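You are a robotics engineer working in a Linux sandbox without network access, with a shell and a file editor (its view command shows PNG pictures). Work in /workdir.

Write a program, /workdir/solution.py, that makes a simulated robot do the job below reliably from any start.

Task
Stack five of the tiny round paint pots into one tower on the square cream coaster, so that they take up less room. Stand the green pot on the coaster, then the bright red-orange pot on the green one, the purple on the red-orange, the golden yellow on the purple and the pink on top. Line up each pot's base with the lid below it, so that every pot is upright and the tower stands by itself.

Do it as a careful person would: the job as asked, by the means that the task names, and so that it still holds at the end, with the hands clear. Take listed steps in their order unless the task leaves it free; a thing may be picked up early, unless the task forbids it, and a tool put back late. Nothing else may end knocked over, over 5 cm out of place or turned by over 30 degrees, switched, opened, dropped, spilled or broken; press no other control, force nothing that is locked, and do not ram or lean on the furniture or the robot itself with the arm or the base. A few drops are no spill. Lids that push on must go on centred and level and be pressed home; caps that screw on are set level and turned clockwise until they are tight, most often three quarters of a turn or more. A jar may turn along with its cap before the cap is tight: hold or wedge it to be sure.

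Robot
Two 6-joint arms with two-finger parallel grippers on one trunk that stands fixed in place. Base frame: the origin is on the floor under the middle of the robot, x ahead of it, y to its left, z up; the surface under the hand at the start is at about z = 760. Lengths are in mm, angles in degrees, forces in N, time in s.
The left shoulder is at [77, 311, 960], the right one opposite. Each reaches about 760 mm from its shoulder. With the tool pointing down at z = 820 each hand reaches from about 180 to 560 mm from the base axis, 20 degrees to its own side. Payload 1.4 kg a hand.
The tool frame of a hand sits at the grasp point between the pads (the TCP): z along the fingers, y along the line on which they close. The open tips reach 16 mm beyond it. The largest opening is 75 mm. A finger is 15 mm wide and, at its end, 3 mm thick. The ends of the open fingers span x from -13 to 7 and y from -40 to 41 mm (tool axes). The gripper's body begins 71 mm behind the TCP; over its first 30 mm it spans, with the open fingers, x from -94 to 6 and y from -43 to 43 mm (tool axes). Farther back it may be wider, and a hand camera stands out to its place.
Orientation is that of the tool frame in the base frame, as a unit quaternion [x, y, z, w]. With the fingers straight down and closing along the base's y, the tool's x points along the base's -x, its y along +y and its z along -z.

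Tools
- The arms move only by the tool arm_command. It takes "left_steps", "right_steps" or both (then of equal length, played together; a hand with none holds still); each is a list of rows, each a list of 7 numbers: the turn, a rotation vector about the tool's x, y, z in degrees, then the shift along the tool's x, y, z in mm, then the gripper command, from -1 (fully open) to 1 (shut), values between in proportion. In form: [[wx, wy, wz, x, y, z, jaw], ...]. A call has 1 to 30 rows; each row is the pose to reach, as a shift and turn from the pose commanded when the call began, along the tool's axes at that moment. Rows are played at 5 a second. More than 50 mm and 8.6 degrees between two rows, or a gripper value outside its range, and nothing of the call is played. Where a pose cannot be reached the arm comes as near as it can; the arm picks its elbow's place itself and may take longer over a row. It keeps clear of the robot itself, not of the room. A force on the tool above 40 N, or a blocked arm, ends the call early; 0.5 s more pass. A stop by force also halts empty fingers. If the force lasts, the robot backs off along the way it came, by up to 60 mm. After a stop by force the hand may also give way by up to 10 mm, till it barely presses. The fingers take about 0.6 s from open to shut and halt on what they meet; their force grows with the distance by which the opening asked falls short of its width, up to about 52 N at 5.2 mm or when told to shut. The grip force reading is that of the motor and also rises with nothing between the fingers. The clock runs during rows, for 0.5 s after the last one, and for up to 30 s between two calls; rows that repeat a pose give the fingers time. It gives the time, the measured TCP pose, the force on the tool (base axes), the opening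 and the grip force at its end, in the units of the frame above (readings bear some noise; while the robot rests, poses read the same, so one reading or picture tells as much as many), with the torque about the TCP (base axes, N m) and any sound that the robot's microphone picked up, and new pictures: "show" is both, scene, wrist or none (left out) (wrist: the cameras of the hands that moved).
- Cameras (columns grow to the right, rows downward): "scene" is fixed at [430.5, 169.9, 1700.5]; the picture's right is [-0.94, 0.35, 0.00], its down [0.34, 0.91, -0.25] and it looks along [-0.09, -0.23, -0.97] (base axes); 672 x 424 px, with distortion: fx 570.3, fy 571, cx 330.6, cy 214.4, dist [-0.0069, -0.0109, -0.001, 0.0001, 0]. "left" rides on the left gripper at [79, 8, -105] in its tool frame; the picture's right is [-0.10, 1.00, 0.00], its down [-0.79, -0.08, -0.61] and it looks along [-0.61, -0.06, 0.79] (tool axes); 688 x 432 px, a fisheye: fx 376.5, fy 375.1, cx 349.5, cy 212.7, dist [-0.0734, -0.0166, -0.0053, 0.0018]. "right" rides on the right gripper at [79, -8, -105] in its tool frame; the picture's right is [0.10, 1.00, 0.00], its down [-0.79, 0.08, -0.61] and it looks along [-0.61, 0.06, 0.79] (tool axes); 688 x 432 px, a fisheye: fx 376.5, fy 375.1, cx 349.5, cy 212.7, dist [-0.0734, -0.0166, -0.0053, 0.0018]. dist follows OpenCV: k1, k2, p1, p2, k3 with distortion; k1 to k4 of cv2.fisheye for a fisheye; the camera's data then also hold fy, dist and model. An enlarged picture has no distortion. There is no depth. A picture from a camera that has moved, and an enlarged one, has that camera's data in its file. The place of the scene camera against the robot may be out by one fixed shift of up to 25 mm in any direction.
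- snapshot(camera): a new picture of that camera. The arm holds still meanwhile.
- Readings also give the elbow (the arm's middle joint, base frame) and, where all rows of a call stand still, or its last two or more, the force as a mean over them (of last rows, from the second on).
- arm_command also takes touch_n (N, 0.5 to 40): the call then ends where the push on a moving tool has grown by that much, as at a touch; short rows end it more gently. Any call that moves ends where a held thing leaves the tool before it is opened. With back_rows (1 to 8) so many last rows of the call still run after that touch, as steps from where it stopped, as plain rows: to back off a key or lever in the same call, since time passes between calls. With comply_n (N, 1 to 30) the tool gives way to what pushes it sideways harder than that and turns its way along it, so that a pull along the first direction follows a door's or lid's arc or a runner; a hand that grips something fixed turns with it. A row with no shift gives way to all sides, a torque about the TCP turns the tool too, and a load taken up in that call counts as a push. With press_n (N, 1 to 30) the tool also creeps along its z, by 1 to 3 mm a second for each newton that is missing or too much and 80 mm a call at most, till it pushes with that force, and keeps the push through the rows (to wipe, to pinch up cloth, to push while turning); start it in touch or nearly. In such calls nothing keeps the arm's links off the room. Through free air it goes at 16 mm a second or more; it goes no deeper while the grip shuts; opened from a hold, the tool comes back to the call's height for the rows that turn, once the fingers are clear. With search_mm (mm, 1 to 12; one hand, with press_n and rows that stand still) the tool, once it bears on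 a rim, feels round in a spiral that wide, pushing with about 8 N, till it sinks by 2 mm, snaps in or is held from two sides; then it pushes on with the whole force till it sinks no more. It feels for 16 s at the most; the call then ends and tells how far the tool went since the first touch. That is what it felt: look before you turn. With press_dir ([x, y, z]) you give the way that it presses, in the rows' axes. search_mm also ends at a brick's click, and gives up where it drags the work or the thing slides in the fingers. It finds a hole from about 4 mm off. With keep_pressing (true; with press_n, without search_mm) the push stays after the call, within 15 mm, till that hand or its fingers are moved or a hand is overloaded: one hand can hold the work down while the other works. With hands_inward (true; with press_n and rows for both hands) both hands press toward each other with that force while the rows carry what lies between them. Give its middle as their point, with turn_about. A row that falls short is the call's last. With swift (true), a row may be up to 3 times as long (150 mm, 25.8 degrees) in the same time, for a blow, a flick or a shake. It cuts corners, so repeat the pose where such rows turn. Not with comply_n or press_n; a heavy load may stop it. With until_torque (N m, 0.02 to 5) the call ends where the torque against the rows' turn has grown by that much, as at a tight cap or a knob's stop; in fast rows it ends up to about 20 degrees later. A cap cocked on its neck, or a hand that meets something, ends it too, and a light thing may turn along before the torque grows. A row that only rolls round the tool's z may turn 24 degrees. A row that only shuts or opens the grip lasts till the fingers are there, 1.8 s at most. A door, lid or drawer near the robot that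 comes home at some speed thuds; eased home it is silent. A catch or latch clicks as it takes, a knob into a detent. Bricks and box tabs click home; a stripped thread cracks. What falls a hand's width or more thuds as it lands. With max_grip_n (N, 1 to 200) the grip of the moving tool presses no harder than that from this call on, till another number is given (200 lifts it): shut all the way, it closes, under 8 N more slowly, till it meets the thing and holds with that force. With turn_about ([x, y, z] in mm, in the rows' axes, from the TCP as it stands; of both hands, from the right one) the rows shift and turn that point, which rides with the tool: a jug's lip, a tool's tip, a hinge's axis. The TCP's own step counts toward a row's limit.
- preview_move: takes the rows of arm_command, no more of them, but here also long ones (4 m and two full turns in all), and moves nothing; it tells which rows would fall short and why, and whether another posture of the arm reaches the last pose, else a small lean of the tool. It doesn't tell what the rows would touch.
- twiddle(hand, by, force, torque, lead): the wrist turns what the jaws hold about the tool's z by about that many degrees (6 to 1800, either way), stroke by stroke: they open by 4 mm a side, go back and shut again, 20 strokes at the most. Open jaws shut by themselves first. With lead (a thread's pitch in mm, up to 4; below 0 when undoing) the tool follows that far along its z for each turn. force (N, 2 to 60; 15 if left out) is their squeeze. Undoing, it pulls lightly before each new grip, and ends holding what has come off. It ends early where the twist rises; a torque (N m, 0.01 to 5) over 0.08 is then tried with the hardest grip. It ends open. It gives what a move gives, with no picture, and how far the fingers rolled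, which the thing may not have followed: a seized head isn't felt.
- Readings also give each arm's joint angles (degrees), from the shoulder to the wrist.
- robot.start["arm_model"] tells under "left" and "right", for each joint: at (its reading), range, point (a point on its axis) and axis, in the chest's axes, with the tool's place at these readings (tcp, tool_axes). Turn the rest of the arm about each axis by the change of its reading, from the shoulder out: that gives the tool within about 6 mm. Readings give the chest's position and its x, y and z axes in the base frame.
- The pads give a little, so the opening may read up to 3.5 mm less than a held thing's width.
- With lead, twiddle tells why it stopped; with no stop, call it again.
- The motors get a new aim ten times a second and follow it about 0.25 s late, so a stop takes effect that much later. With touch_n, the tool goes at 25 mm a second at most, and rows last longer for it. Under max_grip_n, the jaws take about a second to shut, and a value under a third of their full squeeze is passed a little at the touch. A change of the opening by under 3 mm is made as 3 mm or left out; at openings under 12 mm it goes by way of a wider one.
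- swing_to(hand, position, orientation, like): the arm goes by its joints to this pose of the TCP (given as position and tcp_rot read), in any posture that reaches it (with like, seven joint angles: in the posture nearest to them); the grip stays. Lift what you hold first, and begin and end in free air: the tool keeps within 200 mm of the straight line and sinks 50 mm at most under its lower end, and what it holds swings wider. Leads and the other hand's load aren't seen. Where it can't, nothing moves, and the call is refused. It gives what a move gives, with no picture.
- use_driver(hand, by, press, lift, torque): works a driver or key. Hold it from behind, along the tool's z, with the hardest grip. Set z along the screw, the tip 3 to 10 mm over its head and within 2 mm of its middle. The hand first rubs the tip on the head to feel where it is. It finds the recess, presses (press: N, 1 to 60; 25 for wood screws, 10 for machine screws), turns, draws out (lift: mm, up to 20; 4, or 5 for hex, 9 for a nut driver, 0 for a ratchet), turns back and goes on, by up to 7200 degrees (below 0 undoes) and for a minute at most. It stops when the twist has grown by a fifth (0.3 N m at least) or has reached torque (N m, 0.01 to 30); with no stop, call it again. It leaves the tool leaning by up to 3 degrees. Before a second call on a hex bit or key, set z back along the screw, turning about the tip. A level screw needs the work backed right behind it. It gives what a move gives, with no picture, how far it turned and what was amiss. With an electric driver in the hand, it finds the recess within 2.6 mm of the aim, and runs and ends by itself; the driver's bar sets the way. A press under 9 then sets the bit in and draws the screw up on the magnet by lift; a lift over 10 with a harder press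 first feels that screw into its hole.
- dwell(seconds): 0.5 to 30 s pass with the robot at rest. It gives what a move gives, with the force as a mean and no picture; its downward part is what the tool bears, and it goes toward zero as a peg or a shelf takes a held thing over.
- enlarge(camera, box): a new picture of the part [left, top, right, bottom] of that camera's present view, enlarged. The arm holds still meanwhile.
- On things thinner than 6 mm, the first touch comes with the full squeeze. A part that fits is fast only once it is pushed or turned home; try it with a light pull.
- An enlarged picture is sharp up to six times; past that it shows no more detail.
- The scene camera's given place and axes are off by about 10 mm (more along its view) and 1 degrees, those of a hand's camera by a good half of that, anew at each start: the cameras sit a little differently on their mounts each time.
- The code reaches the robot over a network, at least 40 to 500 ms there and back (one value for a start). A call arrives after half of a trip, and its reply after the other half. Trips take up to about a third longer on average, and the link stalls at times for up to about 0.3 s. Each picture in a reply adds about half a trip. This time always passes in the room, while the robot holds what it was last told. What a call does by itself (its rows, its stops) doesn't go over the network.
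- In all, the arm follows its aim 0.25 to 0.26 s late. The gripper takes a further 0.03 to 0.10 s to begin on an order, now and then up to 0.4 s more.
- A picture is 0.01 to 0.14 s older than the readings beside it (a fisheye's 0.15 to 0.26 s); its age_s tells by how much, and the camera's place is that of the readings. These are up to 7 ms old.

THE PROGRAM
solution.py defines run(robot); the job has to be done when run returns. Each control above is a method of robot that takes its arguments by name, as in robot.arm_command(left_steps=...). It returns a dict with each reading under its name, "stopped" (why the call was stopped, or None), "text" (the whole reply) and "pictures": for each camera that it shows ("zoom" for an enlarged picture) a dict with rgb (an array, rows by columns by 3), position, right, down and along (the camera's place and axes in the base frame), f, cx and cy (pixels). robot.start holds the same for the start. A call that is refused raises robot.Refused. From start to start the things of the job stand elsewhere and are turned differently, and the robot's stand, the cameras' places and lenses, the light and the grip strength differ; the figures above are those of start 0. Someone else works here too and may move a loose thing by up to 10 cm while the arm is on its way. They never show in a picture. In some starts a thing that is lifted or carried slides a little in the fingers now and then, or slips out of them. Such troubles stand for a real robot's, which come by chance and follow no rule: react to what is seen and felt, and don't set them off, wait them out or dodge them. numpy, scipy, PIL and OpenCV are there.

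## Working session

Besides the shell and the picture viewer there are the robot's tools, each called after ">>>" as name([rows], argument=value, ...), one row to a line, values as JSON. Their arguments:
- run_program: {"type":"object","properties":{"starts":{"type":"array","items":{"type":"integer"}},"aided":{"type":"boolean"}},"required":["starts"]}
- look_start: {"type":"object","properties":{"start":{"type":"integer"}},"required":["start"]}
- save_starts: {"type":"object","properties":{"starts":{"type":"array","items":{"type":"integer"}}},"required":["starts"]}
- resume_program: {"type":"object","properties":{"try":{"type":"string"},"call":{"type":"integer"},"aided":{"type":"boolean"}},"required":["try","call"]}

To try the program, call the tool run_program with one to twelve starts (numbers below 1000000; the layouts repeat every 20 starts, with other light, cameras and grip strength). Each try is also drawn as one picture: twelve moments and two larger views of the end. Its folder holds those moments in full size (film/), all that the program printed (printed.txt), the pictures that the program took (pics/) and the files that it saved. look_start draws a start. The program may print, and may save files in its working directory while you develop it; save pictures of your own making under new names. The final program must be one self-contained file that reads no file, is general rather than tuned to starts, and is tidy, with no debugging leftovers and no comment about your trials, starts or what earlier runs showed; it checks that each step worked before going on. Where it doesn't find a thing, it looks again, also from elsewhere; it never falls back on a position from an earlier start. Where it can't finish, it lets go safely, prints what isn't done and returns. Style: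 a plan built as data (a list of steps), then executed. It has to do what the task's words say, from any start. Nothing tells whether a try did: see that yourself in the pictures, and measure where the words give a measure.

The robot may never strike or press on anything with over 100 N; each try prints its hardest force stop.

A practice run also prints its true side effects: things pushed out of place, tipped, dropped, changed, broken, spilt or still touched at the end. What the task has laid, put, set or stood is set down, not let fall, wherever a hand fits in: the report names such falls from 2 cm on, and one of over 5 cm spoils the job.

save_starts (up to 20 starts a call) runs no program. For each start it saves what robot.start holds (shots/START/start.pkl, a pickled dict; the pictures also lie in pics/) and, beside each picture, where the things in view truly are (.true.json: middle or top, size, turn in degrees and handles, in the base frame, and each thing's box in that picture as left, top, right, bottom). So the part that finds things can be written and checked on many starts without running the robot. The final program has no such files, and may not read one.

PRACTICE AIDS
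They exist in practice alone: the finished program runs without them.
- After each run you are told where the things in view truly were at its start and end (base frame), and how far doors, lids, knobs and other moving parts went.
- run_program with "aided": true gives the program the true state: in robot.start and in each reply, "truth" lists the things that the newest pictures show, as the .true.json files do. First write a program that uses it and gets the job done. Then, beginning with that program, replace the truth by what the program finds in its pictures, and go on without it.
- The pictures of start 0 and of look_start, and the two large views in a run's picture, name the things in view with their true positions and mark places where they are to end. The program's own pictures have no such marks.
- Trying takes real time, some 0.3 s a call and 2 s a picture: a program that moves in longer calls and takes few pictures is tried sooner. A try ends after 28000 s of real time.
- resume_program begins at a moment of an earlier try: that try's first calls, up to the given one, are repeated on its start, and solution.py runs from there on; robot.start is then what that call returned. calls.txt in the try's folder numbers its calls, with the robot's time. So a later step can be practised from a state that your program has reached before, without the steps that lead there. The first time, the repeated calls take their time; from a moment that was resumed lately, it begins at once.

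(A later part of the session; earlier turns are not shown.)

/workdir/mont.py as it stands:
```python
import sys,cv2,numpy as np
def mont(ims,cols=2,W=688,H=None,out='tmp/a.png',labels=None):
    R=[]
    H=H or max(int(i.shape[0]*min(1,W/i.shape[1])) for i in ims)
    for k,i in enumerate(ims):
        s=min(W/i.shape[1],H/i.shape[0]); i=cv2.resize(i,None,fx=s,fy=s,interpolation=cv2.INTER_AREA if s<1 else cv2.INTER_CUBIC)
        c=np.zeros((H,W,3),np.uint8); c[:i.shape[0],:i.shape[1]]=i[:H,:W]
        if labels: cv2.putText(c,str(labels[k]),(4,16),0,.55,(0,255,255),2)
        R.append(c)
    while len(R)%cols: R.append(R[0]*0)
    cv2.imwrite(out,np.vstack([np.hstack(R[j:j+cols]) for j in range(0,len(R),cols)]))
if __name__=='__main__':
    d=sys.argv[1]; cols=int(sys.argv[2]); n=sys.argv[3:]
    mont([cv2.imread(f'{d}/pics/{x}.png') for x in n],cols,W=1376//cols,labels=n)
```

```bash
cd /workdir && sed -n 1,22p runs/003_start3/printed.txt | cut -c1-210; python3 - <<'EOF'
import pickle
L=pickle.load(open('/workdir/runs/003_start3/log.pkl','rb'))
for i,(n,k,o) in enumerate(L):
    extra=[l for l in o['text'].split('\n') if not l.startswith(('left_','right_','time_s','chest','taken')) and 'joints allow' not in l and 'times;' not in l]
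    if extra: print(i,n,extra)
EOF
```

```text
1  left t 0.9 cmd [ 338.7  206.6 1010. ] err [-1.8 -0.1  0.8] rot [-0.1 -0.2 -0.1] F [-4.1, 1.9, -2.5] w 75.0 0.1 q [16.4, 13.5, 0.0, 82.3, 83.5, 90.4, 16.5] 
2  left t 3.3 cmd [ 230.  520. 1010.] err [ 0.6 -2.9  1.1] rot [ 0.3 -0.  -0. ] F [-2.2, -3.6, -1.7] w 75.0 0.0 q [-50.1, 10.5, 0.0, 86.0, 83.3, 90.2, -10.1] 
3  right t 4.6 cmd [ 311.6 -118.1 1010. ] err [-1.3 -1.7 -1.7] rot [0.  0.1 0. ] F [-3.2, -1.0, -3.0] w 75.0 0.0 q [31.3, 16.6, 0.0, 79.0, 84.4, 89.7, 31.4] 
4  right t 7.4 cmd [ 230. -520. 1010.] err [-1.   1.6 -0.9] rot [-0.1  0.1  0. ] F [-4.1, 5.7, -4.1] w 75.0 0.0 q [-50.5, 10.7, 0.0, 86.3, 83.1, 90.1, -10.5] 
[37, 13, 279, 255] 1.74 times; it has an f, cx and cy of its own (422, 672, 3)
[37, 255, 279, 424] 2.48 times; it has an f, cx and cy of its own (422, 672, 3)
[279, 13, 521, 255] 1.75 times; it has an f, cx and cy of its own (422, 672, 3)
[279, 255, 521, 424] 2.49 times; it has an f, cx and cy of its own (422, 672, 3)
10  right t 13.1 cmd [ 330. -100.  960.] err [-1.5  0.1 -1.6] rot [ 0.3 -0.2  0. ] F [-4.5, -4.0, -2.0] w 75.0 0.2 q [34.7, 23.1, 0.0, 81.5, 75.1, 89.9, 14.7] 
13  right t 16.6 cmd [552.8 -81.5 916.6] err [-24.4  -1.2  -5.2] rot [-0.5  3.3  3.2] F [-3.1, -1.2, -1.5] w 75.0 0.0 q [25.6, 65.2, 0.0, 18.9, 83.0, 101.1, 35.9] 
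15  right t 19.1 cmd [566. -85. 814.] err [-25.6  -0.6  -0.6] rot [0.1 1.8 2.6] F [-11.8, -5.0, -0.7] w 75.0 0.2 q [24.8, 60.7, 0.0, 50.5, 54.3, 101.1, 35.8] 
18  right t 21.7 cmd [552.8 -81.5 916.6] err [-21.3  -4.9  -1.6] rot [-0.2  2.7  2.8] F [-4.8, -3.2, 0.2] w 75.0 0.0 q [25.1, 63.6, 0.0, 21.4, 81.4, 101.1, 35.9] 
19  right t 23.5 cmd [598.8 -23.9 911.4] err [-23.3  -0.9   7.3] rot [1.  1.3 2.6] F [0.0, -0.9, 0.7] w 75.0 0.0 q [31.5, 67.0, 0.0, 17.6, 66.9, 110.4, 33.9] 
21  right t 26.0 cmd [622. -28. 814.] err [-27.    0.4  -1. ] rot [-0.1  1.9  2.6] F [-9.3, -5.1, -0.2] w 75.0 0.1 q [30.4, 69.9, 0.0, 36.1, 45.9, 110.4, 32.6] 
24  right t 28.6 cmd [598.8 -23.9 911.4] err [-26.5  -6.2 -24.4] rot [-1.4  4.5  2.9] F [5.2, 1.9, -3.7] w 75.0 0.1 q [31.3, 69.9, 0.0, 18.3, 66.9, 110.4, 33.1] 
25  right t 29.6 cmd [403.  49. 919.] err [168.  -72.3   8.7] rot [ -1.3 -34.5  -6.8] F [-4.1, -3.0, 1.9] w 75.0 0.0 q [31.8, 66.1, 0.0, 17.3, 68.0, 110.2, 33.6] 
27  right t 31.4 cmd [403.  49. 814.] err [174.2 -72.8  80.6] rot [ -2.1 -33.1  -6.6] F [-3.6, -0.9, 1.3] w 75.0 0.1 q [31.4, 70.1, 0.0, 16.7, 66.1, 109.9, 33.3] 
30  right t 34.0 cmd [403.  49. 919.] err [118.7 -67.   46.7] rot [ -2.8 -31.4  -6. ] F [-3.6, -3.8, -3.0] w 75.0 0.1 q [35.1, 56.8, 0.0, 25.1, 74.1, 110.9, 36.8] 
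31  right t 35.8 cmd [ 330. -100. 1010.] err [ 63.1 -49.9   1.8] rot [ -2.3 -32.6  -6.6] F [2.4, 2.3, 0.5] w 75.0 0.1 q [31.6, 5.3, 0.0, 94.5, 53.7, 110.0, 13.7] 
32  right t 38.6 cmd [ 230. -520. 1010.] err [ 29.2 -38.5 -46.3] rot [ -2.7 -32.8  -6.7] F [-1.5, 6.8, -2.4] w 75.0 0.1 q [-64.1, 2.8, 0.0, 108.3, 49.0, 63.2, -12.4] 
33  left t 41.8 cmd [330. 100. 960.] err [-0.6  1.   1.8] rot [-0.6 -0.4  0.3] F [-3.4, 2.4, -2.0] w 75.0 0.0 q [34.4, 22.8, 0.0, 81.1, 75.4, 89.7, 14.7] 
36  left t 44.9 cmd [431. 134. 919.] err [-1.3 -1.   1.8] rot [-0.3 -0.6  0.2] F [-6.3, 3.0, -1.2] w 75.0 0.1 q [24.8, 41.4, 0.0, 61.5, 76.4, 90.0, -5.0] 
13 arm_command ["right hand out of reach, approached as far as the arm can: row 8 (row 8: the arm can't take that pose from this posture; short by 19.0 mm and 3.0 degrees)"]
25 arm_command ["right hand out of reach, approached as far as the arm can: row 1 (row 1: the arm can't take that pose from this posture; short by 19.0 mm and 4.0 degrees)"]
27 arm_command ["right hand out of reach, approached as far as the arm can: row 2 (row 2: the arm can't take that pose from this posture; short by 27.0 mm and 0.0 degrees)"]
```

```bash
cd /workdir && cat > vo.py <<'EOF'
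import numpy as np, cv2
from scipy.spatial.transform import Rotation as Rot
from scipy.optimize import least_squares

def rot(v): return Rot.from_rotvec(v).as_matrix()

class View:
    """A picture with its lens and its pose (R: camera axes as columns, c: place)."""
    def __init__(self, pic):
        self.rgb = np.asarray(pic["rgb"])
        self.f = np.array([pic["f"], pic.get("fy", pic["f"])], float)
        self.pp = np.array([pic["cx"], pic["cy"]], float)
        self.model = pic.get("model")
        self.dist = np.array(pic.get("dist", ()), float)
        self.R = Rot.from_matrix(np.array([pic["right"], pic["down"], pic["along"]]).T).as_matrix()
        self.c = np.array(pic["position"], float)
        self.R_told, self.c_told = self.R, self.c

    def pixel(self, v):
        x, y, z = v[..., 0], v[..., 1], v[..., 2]
        k = self.dist
        if self.model == "fisheye":
            r = np.hypot(x, y) + 1e-9
            t = np.minimum(np.arctan2(r, z), 1.4)
            s = t * (1 + t**2 * (k[0] + t**2 * (k[1] + t**2 * (k[2] + t**2 * k[3])))) / r
            x, y = x * s, y * s
        else:
            z = np.maximum(z, 1e-3)
            x, y = x / z, y / z
            if len(k):
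                r = np.minimum(x * x + y * y, 1.5)
                s = 1 + r * (k[0] + r * (k[1] + r * k[4]))
                x, y = (x * s + 2 * k[2] * x * y + k[3] * (r + 2 * x * x),
                        y * s + k[2] * (r + 2 * y * y) + 2 * k[3] * x * y)
        return np.stack([x, y], -1) * self.f + self.pp

    def project(self, p):
        return self.pixel((np.asarray(p, float) - self.c) @ self.R)

    def rays(self, uv):
        n = ((np.asarray(uv, float) - self.pp) / self.f).reshape(-1, 1, 2)
        if self.model == "fisheye":
            n = cv2.fisheye.undistortPoints(n, np.eye(3), self.dist)
        elif len(self.dist):
            n = cv2.undistortPoints(n, np.eye(3), self.dist)
        v = np.c_[n.reshape(-1, 2), np.ones(len(n))]
        return (v / np.linalg.norm(v, axis=1)[:, None]).reshape(np.shape(uv)[:-1] + (3,))

    def on_plane(self, uv, z):
        d = self.rays(uv) @ self.R.T
        return self.c + d * ((z - self.c[2]) / d[..., 2:])

    def inside(self, uv, edge=3):
        h, w = self.rgb.shape[:2]
        ok = (uv[..., 0] > edge) & (uv[..., 1] > edge) & (uv[..., 0] < w - 1 - edge) & (uv[..., 1] < h - 1 - edge)
        if self.model == "fisheye":
            ok &= np.linalg.norm((uv - self.pp) / self.f, axis=-1) < 0.88
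        return ok

def sample(img, uv, how=cv2.INTER_LINEAR):
    return cv2.remap(img, np.float32(uv), None, how, borderMode=cv2.BORDER_REPLICATE)

def grid(lo, shape, step, z):
    j, i = np.meshgrid(np.arange(shape[1]), np.arange(shape[0]))
    return np.stack([lo[0] + j * step, lo[1] + i * step, np.full(j.shape, float(z))], -1)

def grain(grey, ok, step):
    """The local pattern of a top view, with light and shade taken out."""
    w = np.float32(ok)
    blur = lambda a, mm: cv2.GaussianBlur(a * w, (0, 0), mm / step) / (cv2.GaussianBlur(w, (0, 0), mm / step) + 1e-3)
    g = np.log(np.float32(grey) + 12)
    g = blur(g, 0.6) - blur(g, 4.0)
    return g / np.sqrt(blur(g * g, 6.0) + 4e-4) * w

class Table:
    STEP = 0.5
    def __init__(self, views, z, lo=(120, -420), hi=(860, 400)):
        self.z, self.lo = z, np.array(lo, float)
        shape = tuple(int((h - l) / self.STEP) for l, h in zip(lo, hi))[::-1]
        P = grid(lo, shape, self.STEP, z)
        self.rgb = np.zeros(shape + (3,), np.uint8)
        self.pattern = np.zeros(shape, np.float32)
        self.ok = np.zeros(shape, bool)
        for v in sorted(views, key=lambda v: v.f[0]):
            uv = v.project(P)
            ok = v.inside(uv, 1)
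            rgb = sample(v.rgb, uv, cv2.INTER_CUBIC)
            self.rgb[ok] = rgb[ok]
            self.pattern[ok] = grain(cv2.cvtColor(rgb, cv2.COLOR_RGB2GRAY), ok, self.STEP)[ok]
            self.ok |= ok

    def matches(self, view, step, half, search, mask):
        """Pairs of picture pixels and table points whose surroundings look alike."""
        k = int(round(step / self.STEP))
        height = view.c[2] - self.z
        reach = np.clip(3.0 * height, 200, 330)
        j0, i0 = np.maximum(0, (view.c[:2] - reach - self.lo) / self.STEP).astype(int)
        j1, i1 = np.maximum(0, (view.c[:2] + reach - self.lo) / self.STEP).astype(int)
        ref = self.pattern[i0:i1, j0:j1]
        if min(ref.shape) < 60:
            return np.zeros((0, 2)), np.zeros((0, 3)), np.zeros(0)
        ref = np.ascontiguousarray((cv2.GaussianBlur(ref, (0, 0), 0.4 * k) if k > 1 else ref)[::k, ::k])
        lo = self.lo + np.array([j0, i0]) * self.STEP
        P = grid(lo, ref.shape, step, self.z)
        uv = view.project(P)
        dist = np.linalg.norm(P - view.c, axis=-1)
        ok = view.inside(uv) & (dist**2 / height / view.f[0] < 2.2) & (sample(mask, uv, cv2.INTER_NEAREST) > 0)
        grey = cv2.cvtColor(view.rgb, cv2.COLOR_RGB2GRAY)
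        if k > 1:
            grey = cv2.GaussianBlur(grey, (0, 0), 0.8)
        top = grain(sample(grey, uv), ok, step)
        h, s = int(half / step), int(np.ceil(search / step))
        whole = cv2.erode(np.uint8(ok), np.ones((2 * h - 1, 2 * h - 1), np.uint8))
        stride = max(3, int(np.sqrt(whole.sum() / 450)))
        seen, true, score = [], [], []
        m = h + s
        for i, j in np.argwhere(whole[m:-m - 1:stride, m:-m - 1:stride]) * stride + m:
            c = cv2.matchTemplate(ref[i - m:i + m + 1, j - m:j + m + 1], top[i - h:i + h + 1, j - h:j + h + 1], cv2.TM_CCOEFF_NORMED)
            _, best, _, (x, y) = cv2.minMaxLoc(c)
            if best > 0.4 and 0 < x < 2 * s and 0 < y < 2 * s:
                peak = lambda a, b: (b - a) / (2 * (2 * best - a - b) + 1e-9)
                d = [x - s + peak(c[y, x - 1], c[y, x + 1]), y - s + peak(c[y - 1, x], c[y + 1, x]), 0]
                seen.append(uv[i, j]); true.append(P[i, j] + np.array(d) * step); score.append(best)
        return np.array(seen).reshape(-1, 2), np.array(true).reshape(-1, 3), np.array(score)

    def refine(self, view, uv, P, tolerance):
        rays = view.rays(uv)
        K = np.eye(3)
        found, rv, tv, inl = cv2.solvePnPRansac(P - P.mean(0), rays[:, :2] / rays[:, 2:], K, None, iterationsCount=600, reprojectionError=tolerance, flags=cv2.SOLVEPNP_AP3P)
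        if not found or len(inl) < 10: return 0, 9
        inl = inl.ravel()
        R0 = cv2.Rodrigues(rv)[0].T; c0 = P.mean(0) - R0 @ tv.ravel()
        def miss(x, i):
            d = P[i] - c0 - x[3:]
            return (d / np.linalg.norm(d, axis=1)[:, None] - rays[i] @ (rot(x[:3] / 100) @ R0).T) * view.f[0]
        x = least_squares(lambda x: miss(x, inl).ravel(), np.zeros(6), loss="cauchy", f_scale=0.4).x
        view.R, view.c = rot(x[:3] / 100) @ R0, c0 + x[3:]
        e = np.linalg.norm(miss(x, slice(None)), axis=1)
        return int((e < 1.0).sum()), float(np.median(e))

    def locate(self, view, mask, verbose=False):
        for step, half, search, tol in ((1.0, 12, 36, 0.02), (1.0, 10, 6, 0.008), (0.5, 8, 1.5, 0.004)):
            uv, P, sc = self.matches(view, step, half, search, mask)
            if len(uv) < 12: return 0
            n, e = self.refine(view, uv, P, tol)
            if verbose: print(f'   [{len(uv)} m, ncc {np.median(sc):.2f}, {n} in, {e:.2f}px] ', end='')
            if not n: return 0
        self.last=(uv,P)
        return n
EOF
cat > an2.py <<'EOF'
import sys,pickle,time
from vo import *
np.set_printoptions(precision=1,suppress=True,linewidth=200)
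for d in sys.argv[1:]:
    L=pickle.load(open(f'runs/{d}/log.pkl','rb'))
    sv=[View(list(o['pictures'].values())[0]) for n,k,o in L if k.get('camera')=='scene']
    t=time.time();T=Table(sv,760);print(d,'map',time.time()-t)
    cv2.imwrite(f'tmp/map_{d}.png',T.rgb[:,:,::-1])
    for i,(n,k,o) in enumerate(L):
        if n=='snapshot' and k['camera']!='scene':
            v=View(o['pictures'][k['camera']]);t=time.time()
            mask=np.uint8(cv2.GaussianBlur(v.rgb.max(2),(0,0),4)>55)
            n=T.locate(v,mask,True)
            print(i,k['camera'][0],f'h{v.c[2]-760:.0f}',v.c-v.c_told,Rot.from_matrix(v.R@v.R_told.T).as_rotvec(degrees=True),f'{time.time()-t:.1f}s')
EOF
python3 an2.py 003_start2 003_start10 003_start16
```

```text
003_start2 map 1.5722391605377197
   [337 m, ncc 0.86, 232 in, 0.40px]    [286 m, ncc 0.88, 248 in, 0.31px]    [248 m, ncc 0.90, 246 in, 0.28px] 11 r h297 [  2.6 -10.7  -3.8] [-0.2 -0.4 -0.4] 0.5s
   [254 m, ncc 0.85, 2 in, 17.10px]    [48 m, ncc 0.53, 11 in, 5.55px]    [19 m, ncc 0.70, 2 in, 3.43px] 14 r h309 [171.7 -18.7  81.1] [ 0.4 35.   2.1] 0.5s
   [377 m, ncc 0.85, 0 in, 35.55px] 16 r h232 [187.3 -16.2 103.5] [ 1.7 57.8 -1.3] 0.1s
   [260 m, ncc 0.87, 12 in, 13.80px]    [59 m, ncc 0.56, 6 in, 14.30px] 20 r h9 [ 540.9   67.1 -183.1] [-18.4 138.3   7.5] 0.2s
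   [456 m, ncc 0.87, 12 in, 29.70px]    [69 m, ncc 0.56, 10 in, 5.05px]    [19 m, ncc 0.68, 12 in, 0.53px] 22 r h84 [359.1  -3.8 -14.5] [ -3.3 126.9   0.5] 0.4s
   [399 m, ncc 0.86, 307 in, 0.37px]    [346 m, ncc 0.87, 298 in, 0.36px]    [306 m, ncc 0.90, 301 in, 0.31px] 26 r h257 [  1.9 -14.   -6.1] [-0.6 -0.6 -0.5] 0.6s
   [473 m, ncc 0.86, 362 in, 0.50px]    [369 m, ncc 0.89, 319 in, 0.42px]    [341 m, ncc 0.92, 330 in, 0.39px] 28 r h155 [  3.3 -15.8  -4.7] [-0.5 -0.4 -0.5] 0.6s
   [363 m, ncc 0.85, 281 in, 0.43px]    [376 m, ncc 0.89, 318 in, 0.38px]    [330 m, ncc 0.92, 319 in, 0.32px] 34 l h288 [  7.  -20.9 -18. ] [ 0.7 -2.9  0.6] 0.5s
   [378 m, ncc 0.86, 318 in, 0.45px]    [400 m, ncc 0.90, 369 in, 0.38px]    [398 m, ncc 0.93, 366 in, 0.45px] 37 l h249 [  4.5 -22.6 -17.4] [ 0.6 -2.7  0.3] 0.6s
   [409 m, ncc 0.81, 3 in, 51.67px]    [59 m, ncc 0.47, 7 in, 11.58px]    [13 m, ncc 0.74, 0 in, 9.00px] 39 l h155 [ 203.1 -135.5   -7.8] [36.9 61.6 -1.2] 0.7s
   [381 m, ncc 0.87, 4 in, 24.32px]    [77 m, ncc 0.47, 9 in, 26.80px] 43 l h46 [ 340.8 -356.8 -179. ] [86.5 84.1 -0.8] 0.4s
   [471 m, ncc 0.83, 12 in, 38.01px]    [64 m, ncc 0.47, 8 in, 4.37px]    [14 m, ncc 0.50, 0 in, 9.00px] 45 l h177 [ 164.6 -187.5   47.5] [53.3 49.7 -0.1] 0.8s
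   [338 m, ncc 0.88, 13 in, 57.52px]    [18 m, ncc 0.42, 0 in, 9.00px] 49 l h-63 [ 360.8 -384.  -265.5] [107.4 103.3  -1.4] 0.2s
   [444 m, ncc 0.86, 9 in, 40.12px]    [107 m, ncc 0.56, 19 in, 3.62px]    [23 m, ncc 0.68, 12 in, 0.99px] 51 l h98 [ 229.4 -279.7  -10.7] [89.  75.3 -1. ] 0.5s
003_start10 map 1.6689403057098389
   [331 m, ncc 0.80, 225 in, 0.32px]    [294 m, ncc 0.86, 257 in, 0.20px]    [256 m, ncc 0.89, 254 in, 0.18px] 11 r h298 [-3.8 -5.4 -7.2] [-1.   1.3  1.9] 0.5s
   [311 m, ncc 0.79, 10 in, 13.95px]    [66 m, ncc 0.52, 5 in, 4.38px]    [13 m, ncc 0.61, 5 in, 1.63px] 14 r h274 [72.8 11.5 44. ] [-5.3 19.4  2.1] 0.6s
   [413 m, ncc 0.72, 2 in, 41.21px]    [70 m, ncc 0.51, 10 in, 4.23px]    [17 m, ncc 0.64, 8 in, 1.05px] 16 r h115 [308.5 -40.9 -15.9] [ 11.9 106.    2.5] 0.6s
   [305 m, ncc 0.78, 25 in, 14.36px]    [54 m, ncc 0.59, 1 in, 22.14px] 20 r h14 [ 452.7   17.9 -180.1] [ -4.  134.3  13.2] 0.4s
   [459 m, ncc 0.66, 4 in, 34.81px]    [81 m, ncc 0.53, 11 in, 5.34px]    [12 m, ncc 0.79, 0 in, 9.00px] 22 r h84 [319.8 -14.4 -15.4] [  2.1 124.1   3. ] 0.4s
   [359 m, ncc 0.81, 270 in, 0.33px]    [322 m, ncc 0.87, 290 in, 0.24px]    [287 m, ncc 0.90, 285 in, 0.23px] 26 r h252 [-0.3 -9.9 -8.6] [-1.4  1.3  1.9] 0.5s
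   [403 m, ncc 0.77, 282 in, 0.48px]    [349 m, ncc 0.88, 321 in, 0.27px]    [340 m, ncc 0.92, 333 in, 0.26px] 28 r h157 [  0.2 -11.1  -6.5] [-1.5  1.4  1.9] 0.6s
   [291 m, ncc 0.74, 188 in, 0.47px]    [342 m, ncc 0.86, 299 in, 0.29px]    [308 m, ncc 0.88, 301 in, 0.26px] 34 l h290 [ -3.7  -9.2 -14.1] [ 3.9  1.8 -0.5] 0.5s
   [317 m, ncc 0.76, 234 in, 0.46px]    [395 m, ncc 0.87, 364 in, 0.32px]    [364 m, ncc 0.90, 361 in, 0.28px] 37 l h252 [ -4.7  -8.2 -13.4] [ 4.1  1.7 -0.4] 0.5s
   [389 m, ncc 0.64, 211 in, 0.88px]    [420 m, ncc 0.89, 384 in, 0.28px]    [398 m, ncc 0.91, 382 in, 0.27px] 39 l h150 [ -4.1  -8.1 -12. ] [ 4.1  1.7 -0.5] 0.6s
   [302 m, ncc 0.63, 153 in, 0.97px]    [414 m, ncc 0.87, 396 in, 0.34px]    [406 m, ncc 0.89, 4 in, 28.23px] 43 l h294 [ 186.1 -183.6   70.1] [40.  42.7 -0.8] 0.6s
   [388 m, ncc 0.50, 73 in, 26.37px]    [433 m, ncc 0.88, 16 in, 40.07px] 45 l h169 [ 150.4 -162.9   38.8] [55.4 56.1 -0.8] 0.7s
   [275 m, ncc 0.54, 10 in, 67.09px]    [18 m, ncc 0.44, 7 in, 1.48px] 49 l h-43 [ 244.8 -292.4 -245.6] [107.8  95.2  -8.8] 0.4s
   [294 m, ncc 0.46, 4 in, 141.32px]    [19 m, ncc 0.45, 0 in, 9.00px] 51 l h-17 [ 173.1 -197.2 -126.4] [107.4 101.7  -1.1] 0.2s
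003_start16 map 1.7167596817016602
   [347 m, ncc 0.86, 246 in, 0.21px]    [308 m, ncc 0.90, 272 in, 0.14px]    [267 m, ncc 0.92, 263 in, 0.13px] 11 r h302 [ 0.7 13.7 -4.3] [-0.8 -0.1 -1.4] 0.5s
   [340 m, ncc 0.88, 2 in, 16.02px]    [60 m, ncc 0.53, 0 in, 6.90px] 14 r h329 [269.8  57.9  97.7] [-6.9 51.9 -4.1] 0.3s
   [500 m, ncc 0.87, 0 in, 33.12px] 16 r h251 [240.2  85.5 119. ] [-15.2  65.5  -7.9] 0.2s
   [373 m, ncc 0.88, 22 in, 12.92px]    [73 m, ncc 0.61, 5 in, 14.17px] 20 r h16 [ 550.8   47.7 -181.1] [ -8.7 138.6   1.3] 0.3s
   [508 m, ncc 0.85, 12 in, 31.27px]    [68 m, ncc 0.51, 8 in, 7.09px]    [20 m, ncc 0.61, 15 in, 0.56px] 22 r h81 [335.1  16.3 -18. ] [ -0.5 124.   -1.6] 0.4s
   [385 m, ncc 0.88, 302 in, 0.35px]    [371 m, ncc 0.89, 330 in, 0.31px]    [327 m, ncc 0.93, 314 in, 0.26px] 26 r h257 [ 2.8 14.3 -5. ] [-0.7  0.2 -1.4] 0.7s
   [429 m, ncc 0.86, 326 in, 0.36px]    [393 m, ncc 0.91, 362 in, 0.25px]    [367 m, ncc 0.93, 356 in, 0.28px] 28 r h160 [ 3.5 14.8 -5.2] [-0.8  0.3 -1.4] 0.6s
   [338 m, ncc 0.80, 192 in, 0.39px]    [290 m, ncc 0.86, 239 in, 0.17px]    [263 m, ncc 0.89, 261 in, 0.14px] 34 l h309 [6.6 9.4 6.3] [1.4 0.2 1.8] 0.6s
   [399 m, ncc 0.87, 330 in, 0.33px]    [384 m, ncc 0.89, 353 in, 0.26px]    [364 m, ncc 0.91, 359 in, 0.25px] 37 l h271 [8.  9.1 6. ] [1.4 0.4 1.5] 0.6s
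   [411 m, ncc 0.85, 318 in, 0.39px]    [350 m, ncc 0.90, 320 in, 0.27px]    [344 m, ncc 0.92, 336 in, 0.24px] 39 l h171 [ 8.3 10.6  4.8] [1.4 0.5 1.5] 0.6s
   [381 m, ncc 0.86, 329 in, 0.32px]    [402 m, ncc 0.88, 3 in, 23.50px]    [15 m, ncc 0.45, 0 in, 9.00px] 43 l h308 [ 234.6 -125.9   84.4] [28.5 46.1  1.9] 0.7s
   [483 m, ncc 0.87, 2 in, 40.71px]    [71 m, ncc 0.50, 10 in, 5.04px]    [16 m, ncc 0.62, 9 in, 0.87px] 45 l h125 [ 248.8 -206.    -7.6] [70.5 75.7  0.5] 0.7s
   [345 m, ncc 0.87, 2 in, 20.67px]    [58 m, ncc 0.50, 4 in, 10.28px]    [14 m, ncc 0.77, 1 in, 11.96px] 49 l h-8 [ 207.6 -460.4 -210.5] [124.6  55.9  -9.5] 0.6s
   [449 m, ncc 0.87, 21 in, 35.03px]    [53 m, ncc 0.45, 9 in, 5.16px] 51 l h192 [ 167.7 -141.6   82.5] [52.1 52.9  0.8] 0.7s
```

```bash
cd /workdir && python3 - <<'EOF'
s=open('vo.py').read()
a=s.index("        rays = view.rays(uv)\n        K = np.eye(3)"); b=s.index("        def miss(x, i):")
s=s[:a]+'''        rays = view.rays(uv)
        _, agree = cv2.findHomography(P[:, :2] - P[:, :2].mean(0), rays[:, :2] / rays[:, 2:], cv2.RANSAC, tolerance, maxIters=4000)
        if agree is None or agree.sum() < 10: return 0, 9
        inl = agree.ravel() > 0
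        R0, c0 = view.R, view.c
'''+s[b:]
open('vo.py','w').write(s)
EOF
python3 an2.py 003_start2 003_start10 003_start16 | sed 's/   \[/[/g' | cut -c1-175; python3 -c "
import cv2
from mont import mont
mont([cv2.imread(f'tmp/map_003_start{i}.png') for i in (2,10)],2,W=688,H=762)"
```

```text
003_start2 map 1.970381736755371
[337 m, ncc 0.86, 232 in, 0.40px] [286 m, ncc 0.88, 248 in, 0.31px] [248 m, ncc 0.90, 245 in, 0.28px] 11 r h297 [  2.6 -10.5  -3.5] [-0.2 -0.4 -0.4] 0.5s
[254 m, ncc 0.85, 182 in, 0.27px] [230 m, ncc 0.86, 208 in, 0.20px] [212 m, ncc 0.87, 206 in, 0.22px] 14 r h225 [ -1.8 -12.5  -2.3] [ 0.1 -0.3  0.1] 0.6s
[377 m, ncc 0.85, 236 in, 0.40px] [283 m, ncc 0.87, 245 in, 0.24px] [252 m, ncc 0.90, 238 in, 0.24px] 16 r h128 [ -1.3 -13.6  -1.2] [ 0.1 -0.2  0. ] 0.8s
[260 m, ncc 0.87, 208 in, 0.14px] [252 m, ncc 0.88, 247 in, 0.12px] [238 m, ncc 0.89, 237 in, 0.13px] 20 r h188 [ -0.9 -15.5  -3.4] [ 0.  -0.2  0.1] 0.7s
[456 m, ncc 0.87, 331 in, 0.32px] [383 m, ncc 0.89, 355 in, 0.23px] [299 m, ncc 0.90, 293 in, 0.23px] 22 r h97 [ -1.9 -14.3  -1.5] [ 0.  -0.1  0.3] 0.6s
[399 m, ncc 0.86, 307 in, 0.38px] [346 m, ncc 0.87, 298 in, 0.36px] [306 m, ncc 0.90, 302 in, 0.30px] 26 r h258 [  2.1 -13.9  -5.8] [-0.6 -0.5 -0.6] 0.6s
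[473 m, ncc 0.86, 362 in, 0.50px] [369 m, ncc 0.89, 319 in, 0.43px] [342 m, ncc 0.92, 330 in, 0.39px] 28 r h155 [  3.2 -15.8  -4.7] [-0.5 -0.4 -0.5] 0.6s
[363 m, ncc 0.85, 282 in, 0.43px] [376 m, ncc 0.89, 322 in, 0.36px] [337 m, ncc 0.92, 322 in, 0.32px] 34 l h288 [  7.4 -21.  -18.1] [ 0.7 -2.8  0.6] 0.5s
[378 m, ncc 0.86, 318 in, 0.45px] [400 m, ncc 0.90, 369 in, 0.38px] [398 m, ncc 0.93, 383 in, 0.40px] 37 l h249 [  4.2 -23.5 -17.3] [ 0.7 -2.8  0.4] 0.6s
[409 m, ncc 0.81, 309 in, 0.60px] [447 m, ncc 0.92, 389 in, 0.41px] [411 m, ncc 0.95, 378 in, 0.42px] 39 l h147 [  4.7 -24.  -15.7] [ 0.8 -2.7  0.4] 0.6s
[381 m, ncc 0.87, 344 in, 0.43px] [436 m, ncc 0.89, 419 in, 0.35px] [406 m, ncc 0.91, 405 in, 0.37px] 43 l h215 [  4.6 -27.1 -10.2] [ 0.6 -2.3  1. ] 0.6s
[471 m, ncc 0.83, 363 in, 0.50px] [407 m, ncc 0.91, 376 in, 0.36px] [381 m, ncc 0.93, 365 in, 0.35px] 45 l h121 [  5.4 -26.8  -8.7] [ 0.6 -2.3  1.1] 0.6s
[338 m, ncc 0.88, 297 in, 0.27px] [454 m, ncc 0.90, 439 in, 0.24px] [396 m, ncc 0.92, 391 in, 0.24px] 49 l h195 [  6.  -27.6  -7. ] [ 0.  -2.3  1.4] 0.6s
[444 m, ncc 0.86, 392 in, 0.37px] [397 m, ncc 0.93, 385 in, 0.28px] [409 m, ncc 0.94, 404 in, 0.29px] 51 l h103 [  6.9 -27.5  -5.7] [ 0.  -2.3  1.5] 0.6s
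003_start10 map 1.7273740768432617
[331 m, ncc 0.80, 225 in, 0.32px] [294 m, ncc 0.86, 257 in, 0.19px] [256 m, ncc 0.89, 254 in, 0.18px] 11 r h298 [-3.9 -5.2 -7.2] [-1.   1.3  1.9] 0.6s
[311 m, ncc 0.79, 211 in, 0.36px] [308 m, ncc 0.87, 278 in, 0.16px] [290 m, ncc 0.89, 280 in, 0.13px] 14 r h225 [-3.8 -8.7 -5.1] [-1.1  2.2  2.2] 0.6s
[413 m, ncc 0.72, 245 in, 0.75px] [314 m, ncc 0.88, 266 in, 0.28px] [281 m, ncc 0.90, 254 in, 0.23px] 16 r h128 [-3.5 -9.4 -3.3] [-1.1  2.2  2.2] 0.6s
[305 m, ncc 0.78, 214 in, 0.37px] [315 m, ncc 0.89, 298 in, 0.12px] [306 m, ncc 0.90, 304 in, 0.11px] 20 r h189 [ -2.8 -12.2  -5. ] [-2.1  2.3  1.8] 0.6s
[459 m, ncc 0.66, 298 in, 0.66px] [401 m, ncc 0.90, 392 in, 0.17px] [406 m, ncc 0.91, 398 in, 0.18px] 22 r h96 [ -4.3 -11.4  -3. ] [-2.1  2.3  2.1] 0.6s
[359 m, ncc 0.81, 270 in, 0.33px] [322 m, ncc 0.87, 290 in, 0.24px] [287 m, ncc 0.90, 285 in, 0.22px] 26 r h252 [-0.3 -9.7 -8.6] [-1.5  1.3  1.9] 0.5s
[403 m, ncc 0.77, 282 in, 0.47px] [349 m, ncc 0.88, 322 in, 0.28px] [340 m, ncc 0.92, 334 in, 0.25px] 28 r h157 [  0.1 -11.1  -6.5] [-1.5  1.4  1.9] 0.5s
[291 m, ncc 0.74, 188 in, 0.47px] [343 m, ncc 0.85, 299 in, 0.29px] [308 m, ncc 0.88, 301 in, 0.25px] 34 l h290 [ -3.7  -9.2 -14.1] [ 3.9  1.8 -0.5] 0.5s
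[317 m, ncc 0.76, 234 in, 0.46px] [394 m, ncc 0.87, 364 in, 0.28px] [364 m, ncc 0.90, 360 in, 0.27px] 37 l h252 [ -4.6  -8.2 -13.3] [ 4.1  1.7 -0.4] 0.6s
[389 m, ncc 0.64, 211 in, 0.89px] [419 m, ncc 0.89, 382 in, 0.29px] [398 m, ncc 0.91, 381 in, 0.27px] 39 l h150 [ -4.1  -8.1 -12. ] [ 4.1  1.7 -0.5] 0.6s
[302 m, ncc 0.63, 154 in, 0.97px] [414 m, ncc 0.87, 396 in, 0.33px] [406 m, ncc 0.90, 403 in, 0.33px] 43 l h209 [ -5.6 -12.  -14.6] [ 4.   2.4 -0.2] 0.6s
[388 m, ncc 0.50, 71 in, 26.68px] [437 m, ncc 0.88, 406 in, 0.32px] [406 m, ncc 0.91, 394 in, 0.30px] 45 l h117 [ -5.4 -11.7 -12.9] [ 4.   2.3 -0.1] 0.6s
[275 m, ncc 0.54, 105 in, 18.43px] [443 m, ncc 0.87, 434 in, 0.23px] [407 m, ncc 0.90, 406 in, 0.23px] 49 l h186 [ -0.3  -7.6 -16.1] [4.6 1.2 0.2] 0.5s
[294 m, ncc 0.46, 3 in, 25.21px] [126 m, ncc 0.61, 47 in, 1.32px] [207 m, ncc 0.94, 202 in, 0.21px] 51 l h94 [ -0.5  -8.1 -14.7] [4.6 1.2 0.1] 0.5s
003_start16 map 1.688544511795044
[347 m, ncc 0.86, 246 in, 0.21px] [308 m, ncc 0.90, 272 in, 0.14px] [267 m, ncc 0.92, 263 in, 0.13px] 11 r h302 [ 0.7 13.8 -4.3] [-0.8 -0.1 -1.4] 0.5s
[340 m, ncc 0.88, 263 in, 0.20px] [305 m, ncc 0.90, 283 in, 0.14px] [311 m, ncc 0.92, 300 in, 0.15px] 14 r h228 [ 7.  16.8 -3.6] [ 0.4  0.5 -1.3] 0.6s
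[500 m, ncc 0.87, 411 in, 0.33px] [394 m, ncc 0.92, 354 in, 0.22px] [365 m, ncc 0.94, 345 in, 0.23px] 16 r h128 [ 8.  16.7 -3.9] [ 0.4  0.6 -1.4] 0.7s
[373 m, ncc 0.88, 319 in, 0.16px] [372 m, ncc 0.90, 355 in, 0.13px] [378 m, ncc 0.93, 376 in, 0.12px] 20 r h194 [ 8.4 15.1 -3.8] [ 0.9  0.5 -1.3] 0.6s
[508 m, ncc 0.85, 461 in, 0.30px] [512 m, ncc 0.92, 493 in, 0.21px] [425 m, ncc 0.94, 416 in, 0.23px] 22 r h95 [ 8.  16.8 -4.1] [ 0.8  0.7 -1.1] 0.6s
[385 m, ncc 0.88, 302 in, 0.35px] [371 m, ncc 0.89, 330 in, 0.30px] [326 m, ncc 0.93, 317 in, 0.27px] 26 r h257 [ 2.9 14.9 -5.2] [-0.8  0.2 -1.5] 0.6s
[429 m, ncc 0.86, 326 in, 0.36px] [393 m, ncc 0.91, 362 in, 0.25px] [367 m, ncc 0.93, 357 in, 0.26px] 28 r h160 [ 3.6 14.7 -5.2] [-0.8  0.3 -1.3] 0.6s
[338 m, ncc 0.80, 192 in, 0.38px] [290 m, ncc 0.86, 239 in, 0.17px] [263 m, ncc 0.89, 261 in, 0.14px] 34 l h309 [6.6 9.4 6.2] [1.4 0.2 1.8] 0.5s
[399 m, ncc 0.87, 330 in, 0.33px] [384 m, ncc 0.89, 353 in, 0.26px] [364 m, ncc 0.91, 358 in, 0.26px] 37 l h271 [7.9 9.1 5.9] [1.4 0.3 1.5] 0.6s
[411 m, ncc 0.85, 318 in, 0.39px] [350 m, ncc 0.90, 321 in, 0.28px] [344 m, ncc 0.92, 336 in, 0.24px] 39 l h171 [ 8.2 10.6  4.8] [1.4 0.5 1.5] 0.6s
[381 m, ncc 0.86, 329 in, 0.32px] [402 m, ncc 0.88, 372 in, 0.27px] [374 m, ncc 0.90, 369 in, 0.26px] 43 l h230 [ 6.1 11.3  7. ] [1.2 0.9 1.5] 0.6s
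[483 m, ncc 0.87, 418 in, 0.43px] [418 m, ncc 0.90, 398 in, 0.36px] [395 m, ncc 0.92, 389 in, 0.33px] 45 l h139 [ 6.5 13.   6. ] [1.1 0.9 1.5] 0.6s
[345 m, ncc 0.87, 305 in, 0.23px] [430 m, ncc 0.89, 406 in, 0.16px] [399 m, ncc 0.91, 398 in, 0.17px] 49 l h209 [ 4.4 11.9  5.9] [1.4 0.7 1.6] 0.5s
[449 m, ncc 0.87, 357 in, 0.26px] [369 m, ncc 0.91, 340 in, 0.18px] [374 m, ncc 0.93, 365 in, 0.19px] 51 l h115 [ 5.  12.8  5.2] [1.4 0.7 1.5] 0.6s
```

View /workdir/tmp/a.png

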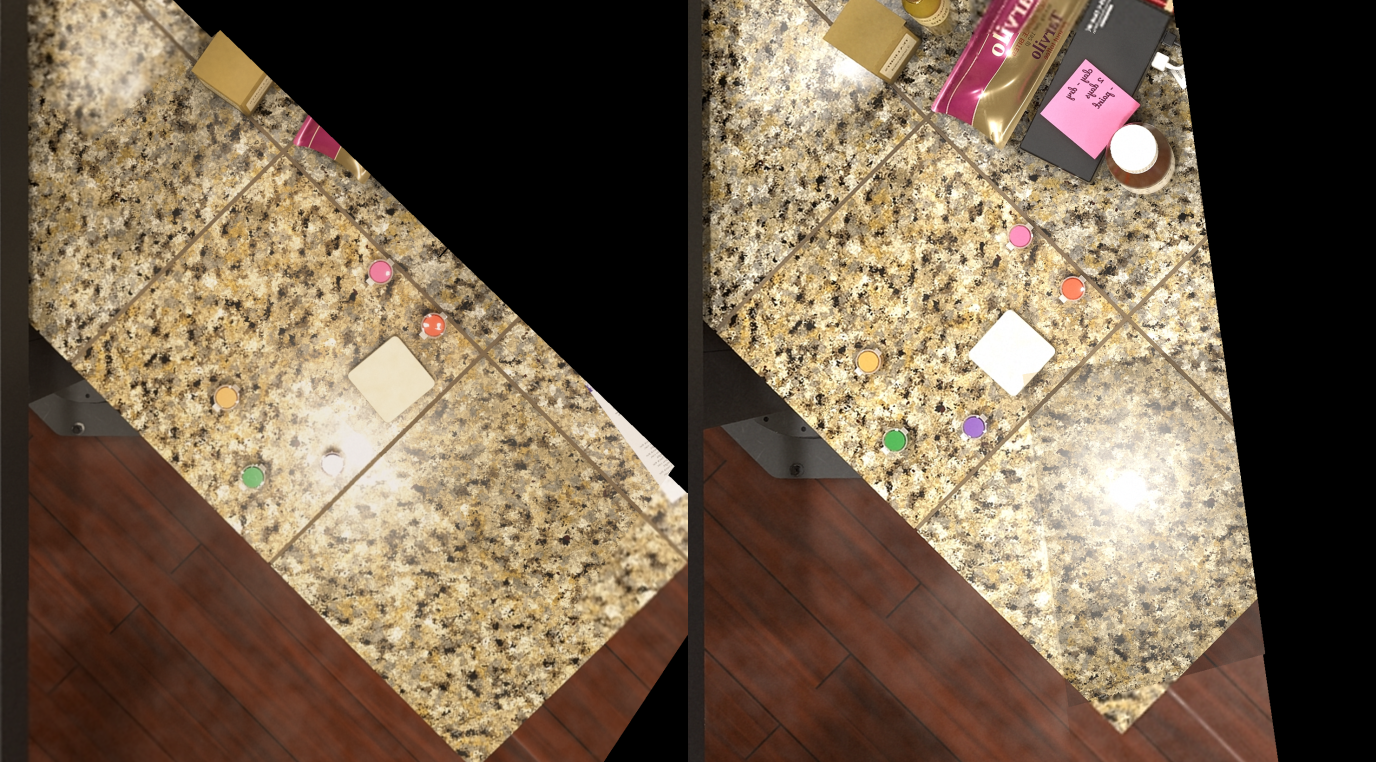

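```bash
cd /workdir && cat > an3.py <<'EOF'
import sys,pickle,time
from vo import *
from scipy.sparse import lil_matrix
np.set_printoptions(precision=3,suppress=True,linewidth=200)
for d in sys.argv[1:]:
    L=pickle.load(open(f'runs/{d}/log.pkl','rb'))
    sv=[View(list(o['pictures'].values())[0]) for n,k,o in L if k.get('camera')=='scene']
    T=Table(sv,760); V=[]
    for i,(n,k,o) in enumerate(L):
        if n=='snapshot' and k['camera']!='scene':
            v=View(o['pictures'][k['camera']]); v.h=k['camera']
            mask=np.uint8(cv2.GaussianBlur(v.rgb.max(2),(0,0),4)>55)
            if T.locate(v,mask)>150:
                uv,P=T.last; e=np.linalg.norm(v.project(P)-uv,axis=1); g=e<1.5
                V.append((v,uv[g],P[g]))
    s=sv[0]
    def res(x,mode):
        out=[]
        Rs=rot(np.r_[x[:2],0]/100)
        for j,(v,uv,P) in enumerate(V):
            r=(P-s.c)@Rs.T; P2=s.c+r*((760-s.c[2])/r[:,2:])
            y=x[12+6*j:18+6*j]; l=(x[2:7] if v.h=='left' else x[7:12])*mode
            vv=(P2-v.c-y[3:])@(rot(y[:3]/100)@v.R)
            u=v.pixel(vv); r2=(((u-v.pp)/v.f)**2).sum(1)[:,None]
            u=v.pp+l[2:4]+(u-v.pp)*(1+l[:2]/376+l[4]/376*r2)
            out.append((u-uv).ravel())
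        return np.concatenate(out+[x[2:12]*1e-3])
    x0=np.zeros(12+6*len(V)); print(d,len(V),'before',np.median(np.hypot(*res(x0,0)[:-10].reshape(-1,2).T)))
    for mode in (0,1):
        r=least_squares(res,x0,args=(mode,),loss='soft_l1',f_scale=.2)
        print(' after',np.median(np.hypot(*res(r.x,mode)[:-10].reshape(-1,2).T)),'tilt deg',np.degrees(r.x[:2]/100),'lens',r.x[2:12],'pose change',np.abs(r.x[12:].reshape(-1,6)[:,:3]).max()*.57)
EOF
python3 an3.py 003_start2 003_start3 003_start10 003_start16
```

```text
003_start2 14 before 0.2753740047509572
 after 0.16862769615657097 tilt deg [ 0.993 -0.003] lens [-0. -0.  0.  0. -0.  0. -0.  0. -0. -0.] pose change 0.2640994639923932
 after 0.15375951523817763 tilt deg [0.961 0.021] lens [ 1.928  3.183 -0.122  0.001 -1.534  1.236  2.228  1.655  0.366 -0.618] pose change 0.49722943837325334
003_start3 13 before 0.17951576688057247
 after 0.17256066335472844 tilt deg [-0.278 -0.314] lens [ 0. -0.  0.  0. -0. -0. -0.  0.  0. -0.] pose change 0.0947621842803551
 after 0.16739436562192664 tilt deg [-0.25  -0.193] lens [ 0.938  1.435  0.521  0.259 -0.285  2.174  3.779  0.676  0.539 -1.548] pose change 0.26906041152354615
003_start10 14 before 0.21035933098801726
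 after 0.13205752380034322 tilt deg [ 0.412 -0.5  ] lens [-0.  0.  0.  0.  0. -0.  0.  0. -0. -0.] pose change 0.1987470965335839
 after 0.12160817863687345 tilt deg [ 0.434 -0.419] lens [ 1.125  1.206  0.336 -0.393 -0.83   0.578  0.995  0.681  0.259 -0.374] pose change 0.2447404992404062
003_start16 14 before 0.1950429765085676
 after 0.13855269801932302 tilt deg [-1.002  0.754] lens [-0.  0.  0.  0. -0. -0.  0. -0.  0. -0.] pose change 0.5016599565782407
 after 0.12248395488930494 tilt deg [-0.898  0.846] lens [ 0.661  0.225  0.58   0.035 -0.316 -1.409 -2.45   1.177  0.057  0.947] pose change 0.6665791032579075
```

```bash
cd /workdir && python3 - <<'EOF'
import pickle,cv2
from mont import mont
ims=[];lab=[]
for d in ['003_start2','003_start10','003_start16']:
    L=pickle.load(open(f'runs/{d}/log.pkl','rb'))
    for i,(n,k,o) in enumerate(L):
        if n=='enlarge' and k['camera']!='scene' and k['box'][0]==260:
            ims.append(o['pictures']['zoom']['rgb'][30:500,110:580,::-1].copy());lab.append(f'{d[4:]} {i}')
print(o.keys() if 0 else len(ims))
mont(ims,6,W=250,H=250,labels=lab)
EOF
```

```text
18
```

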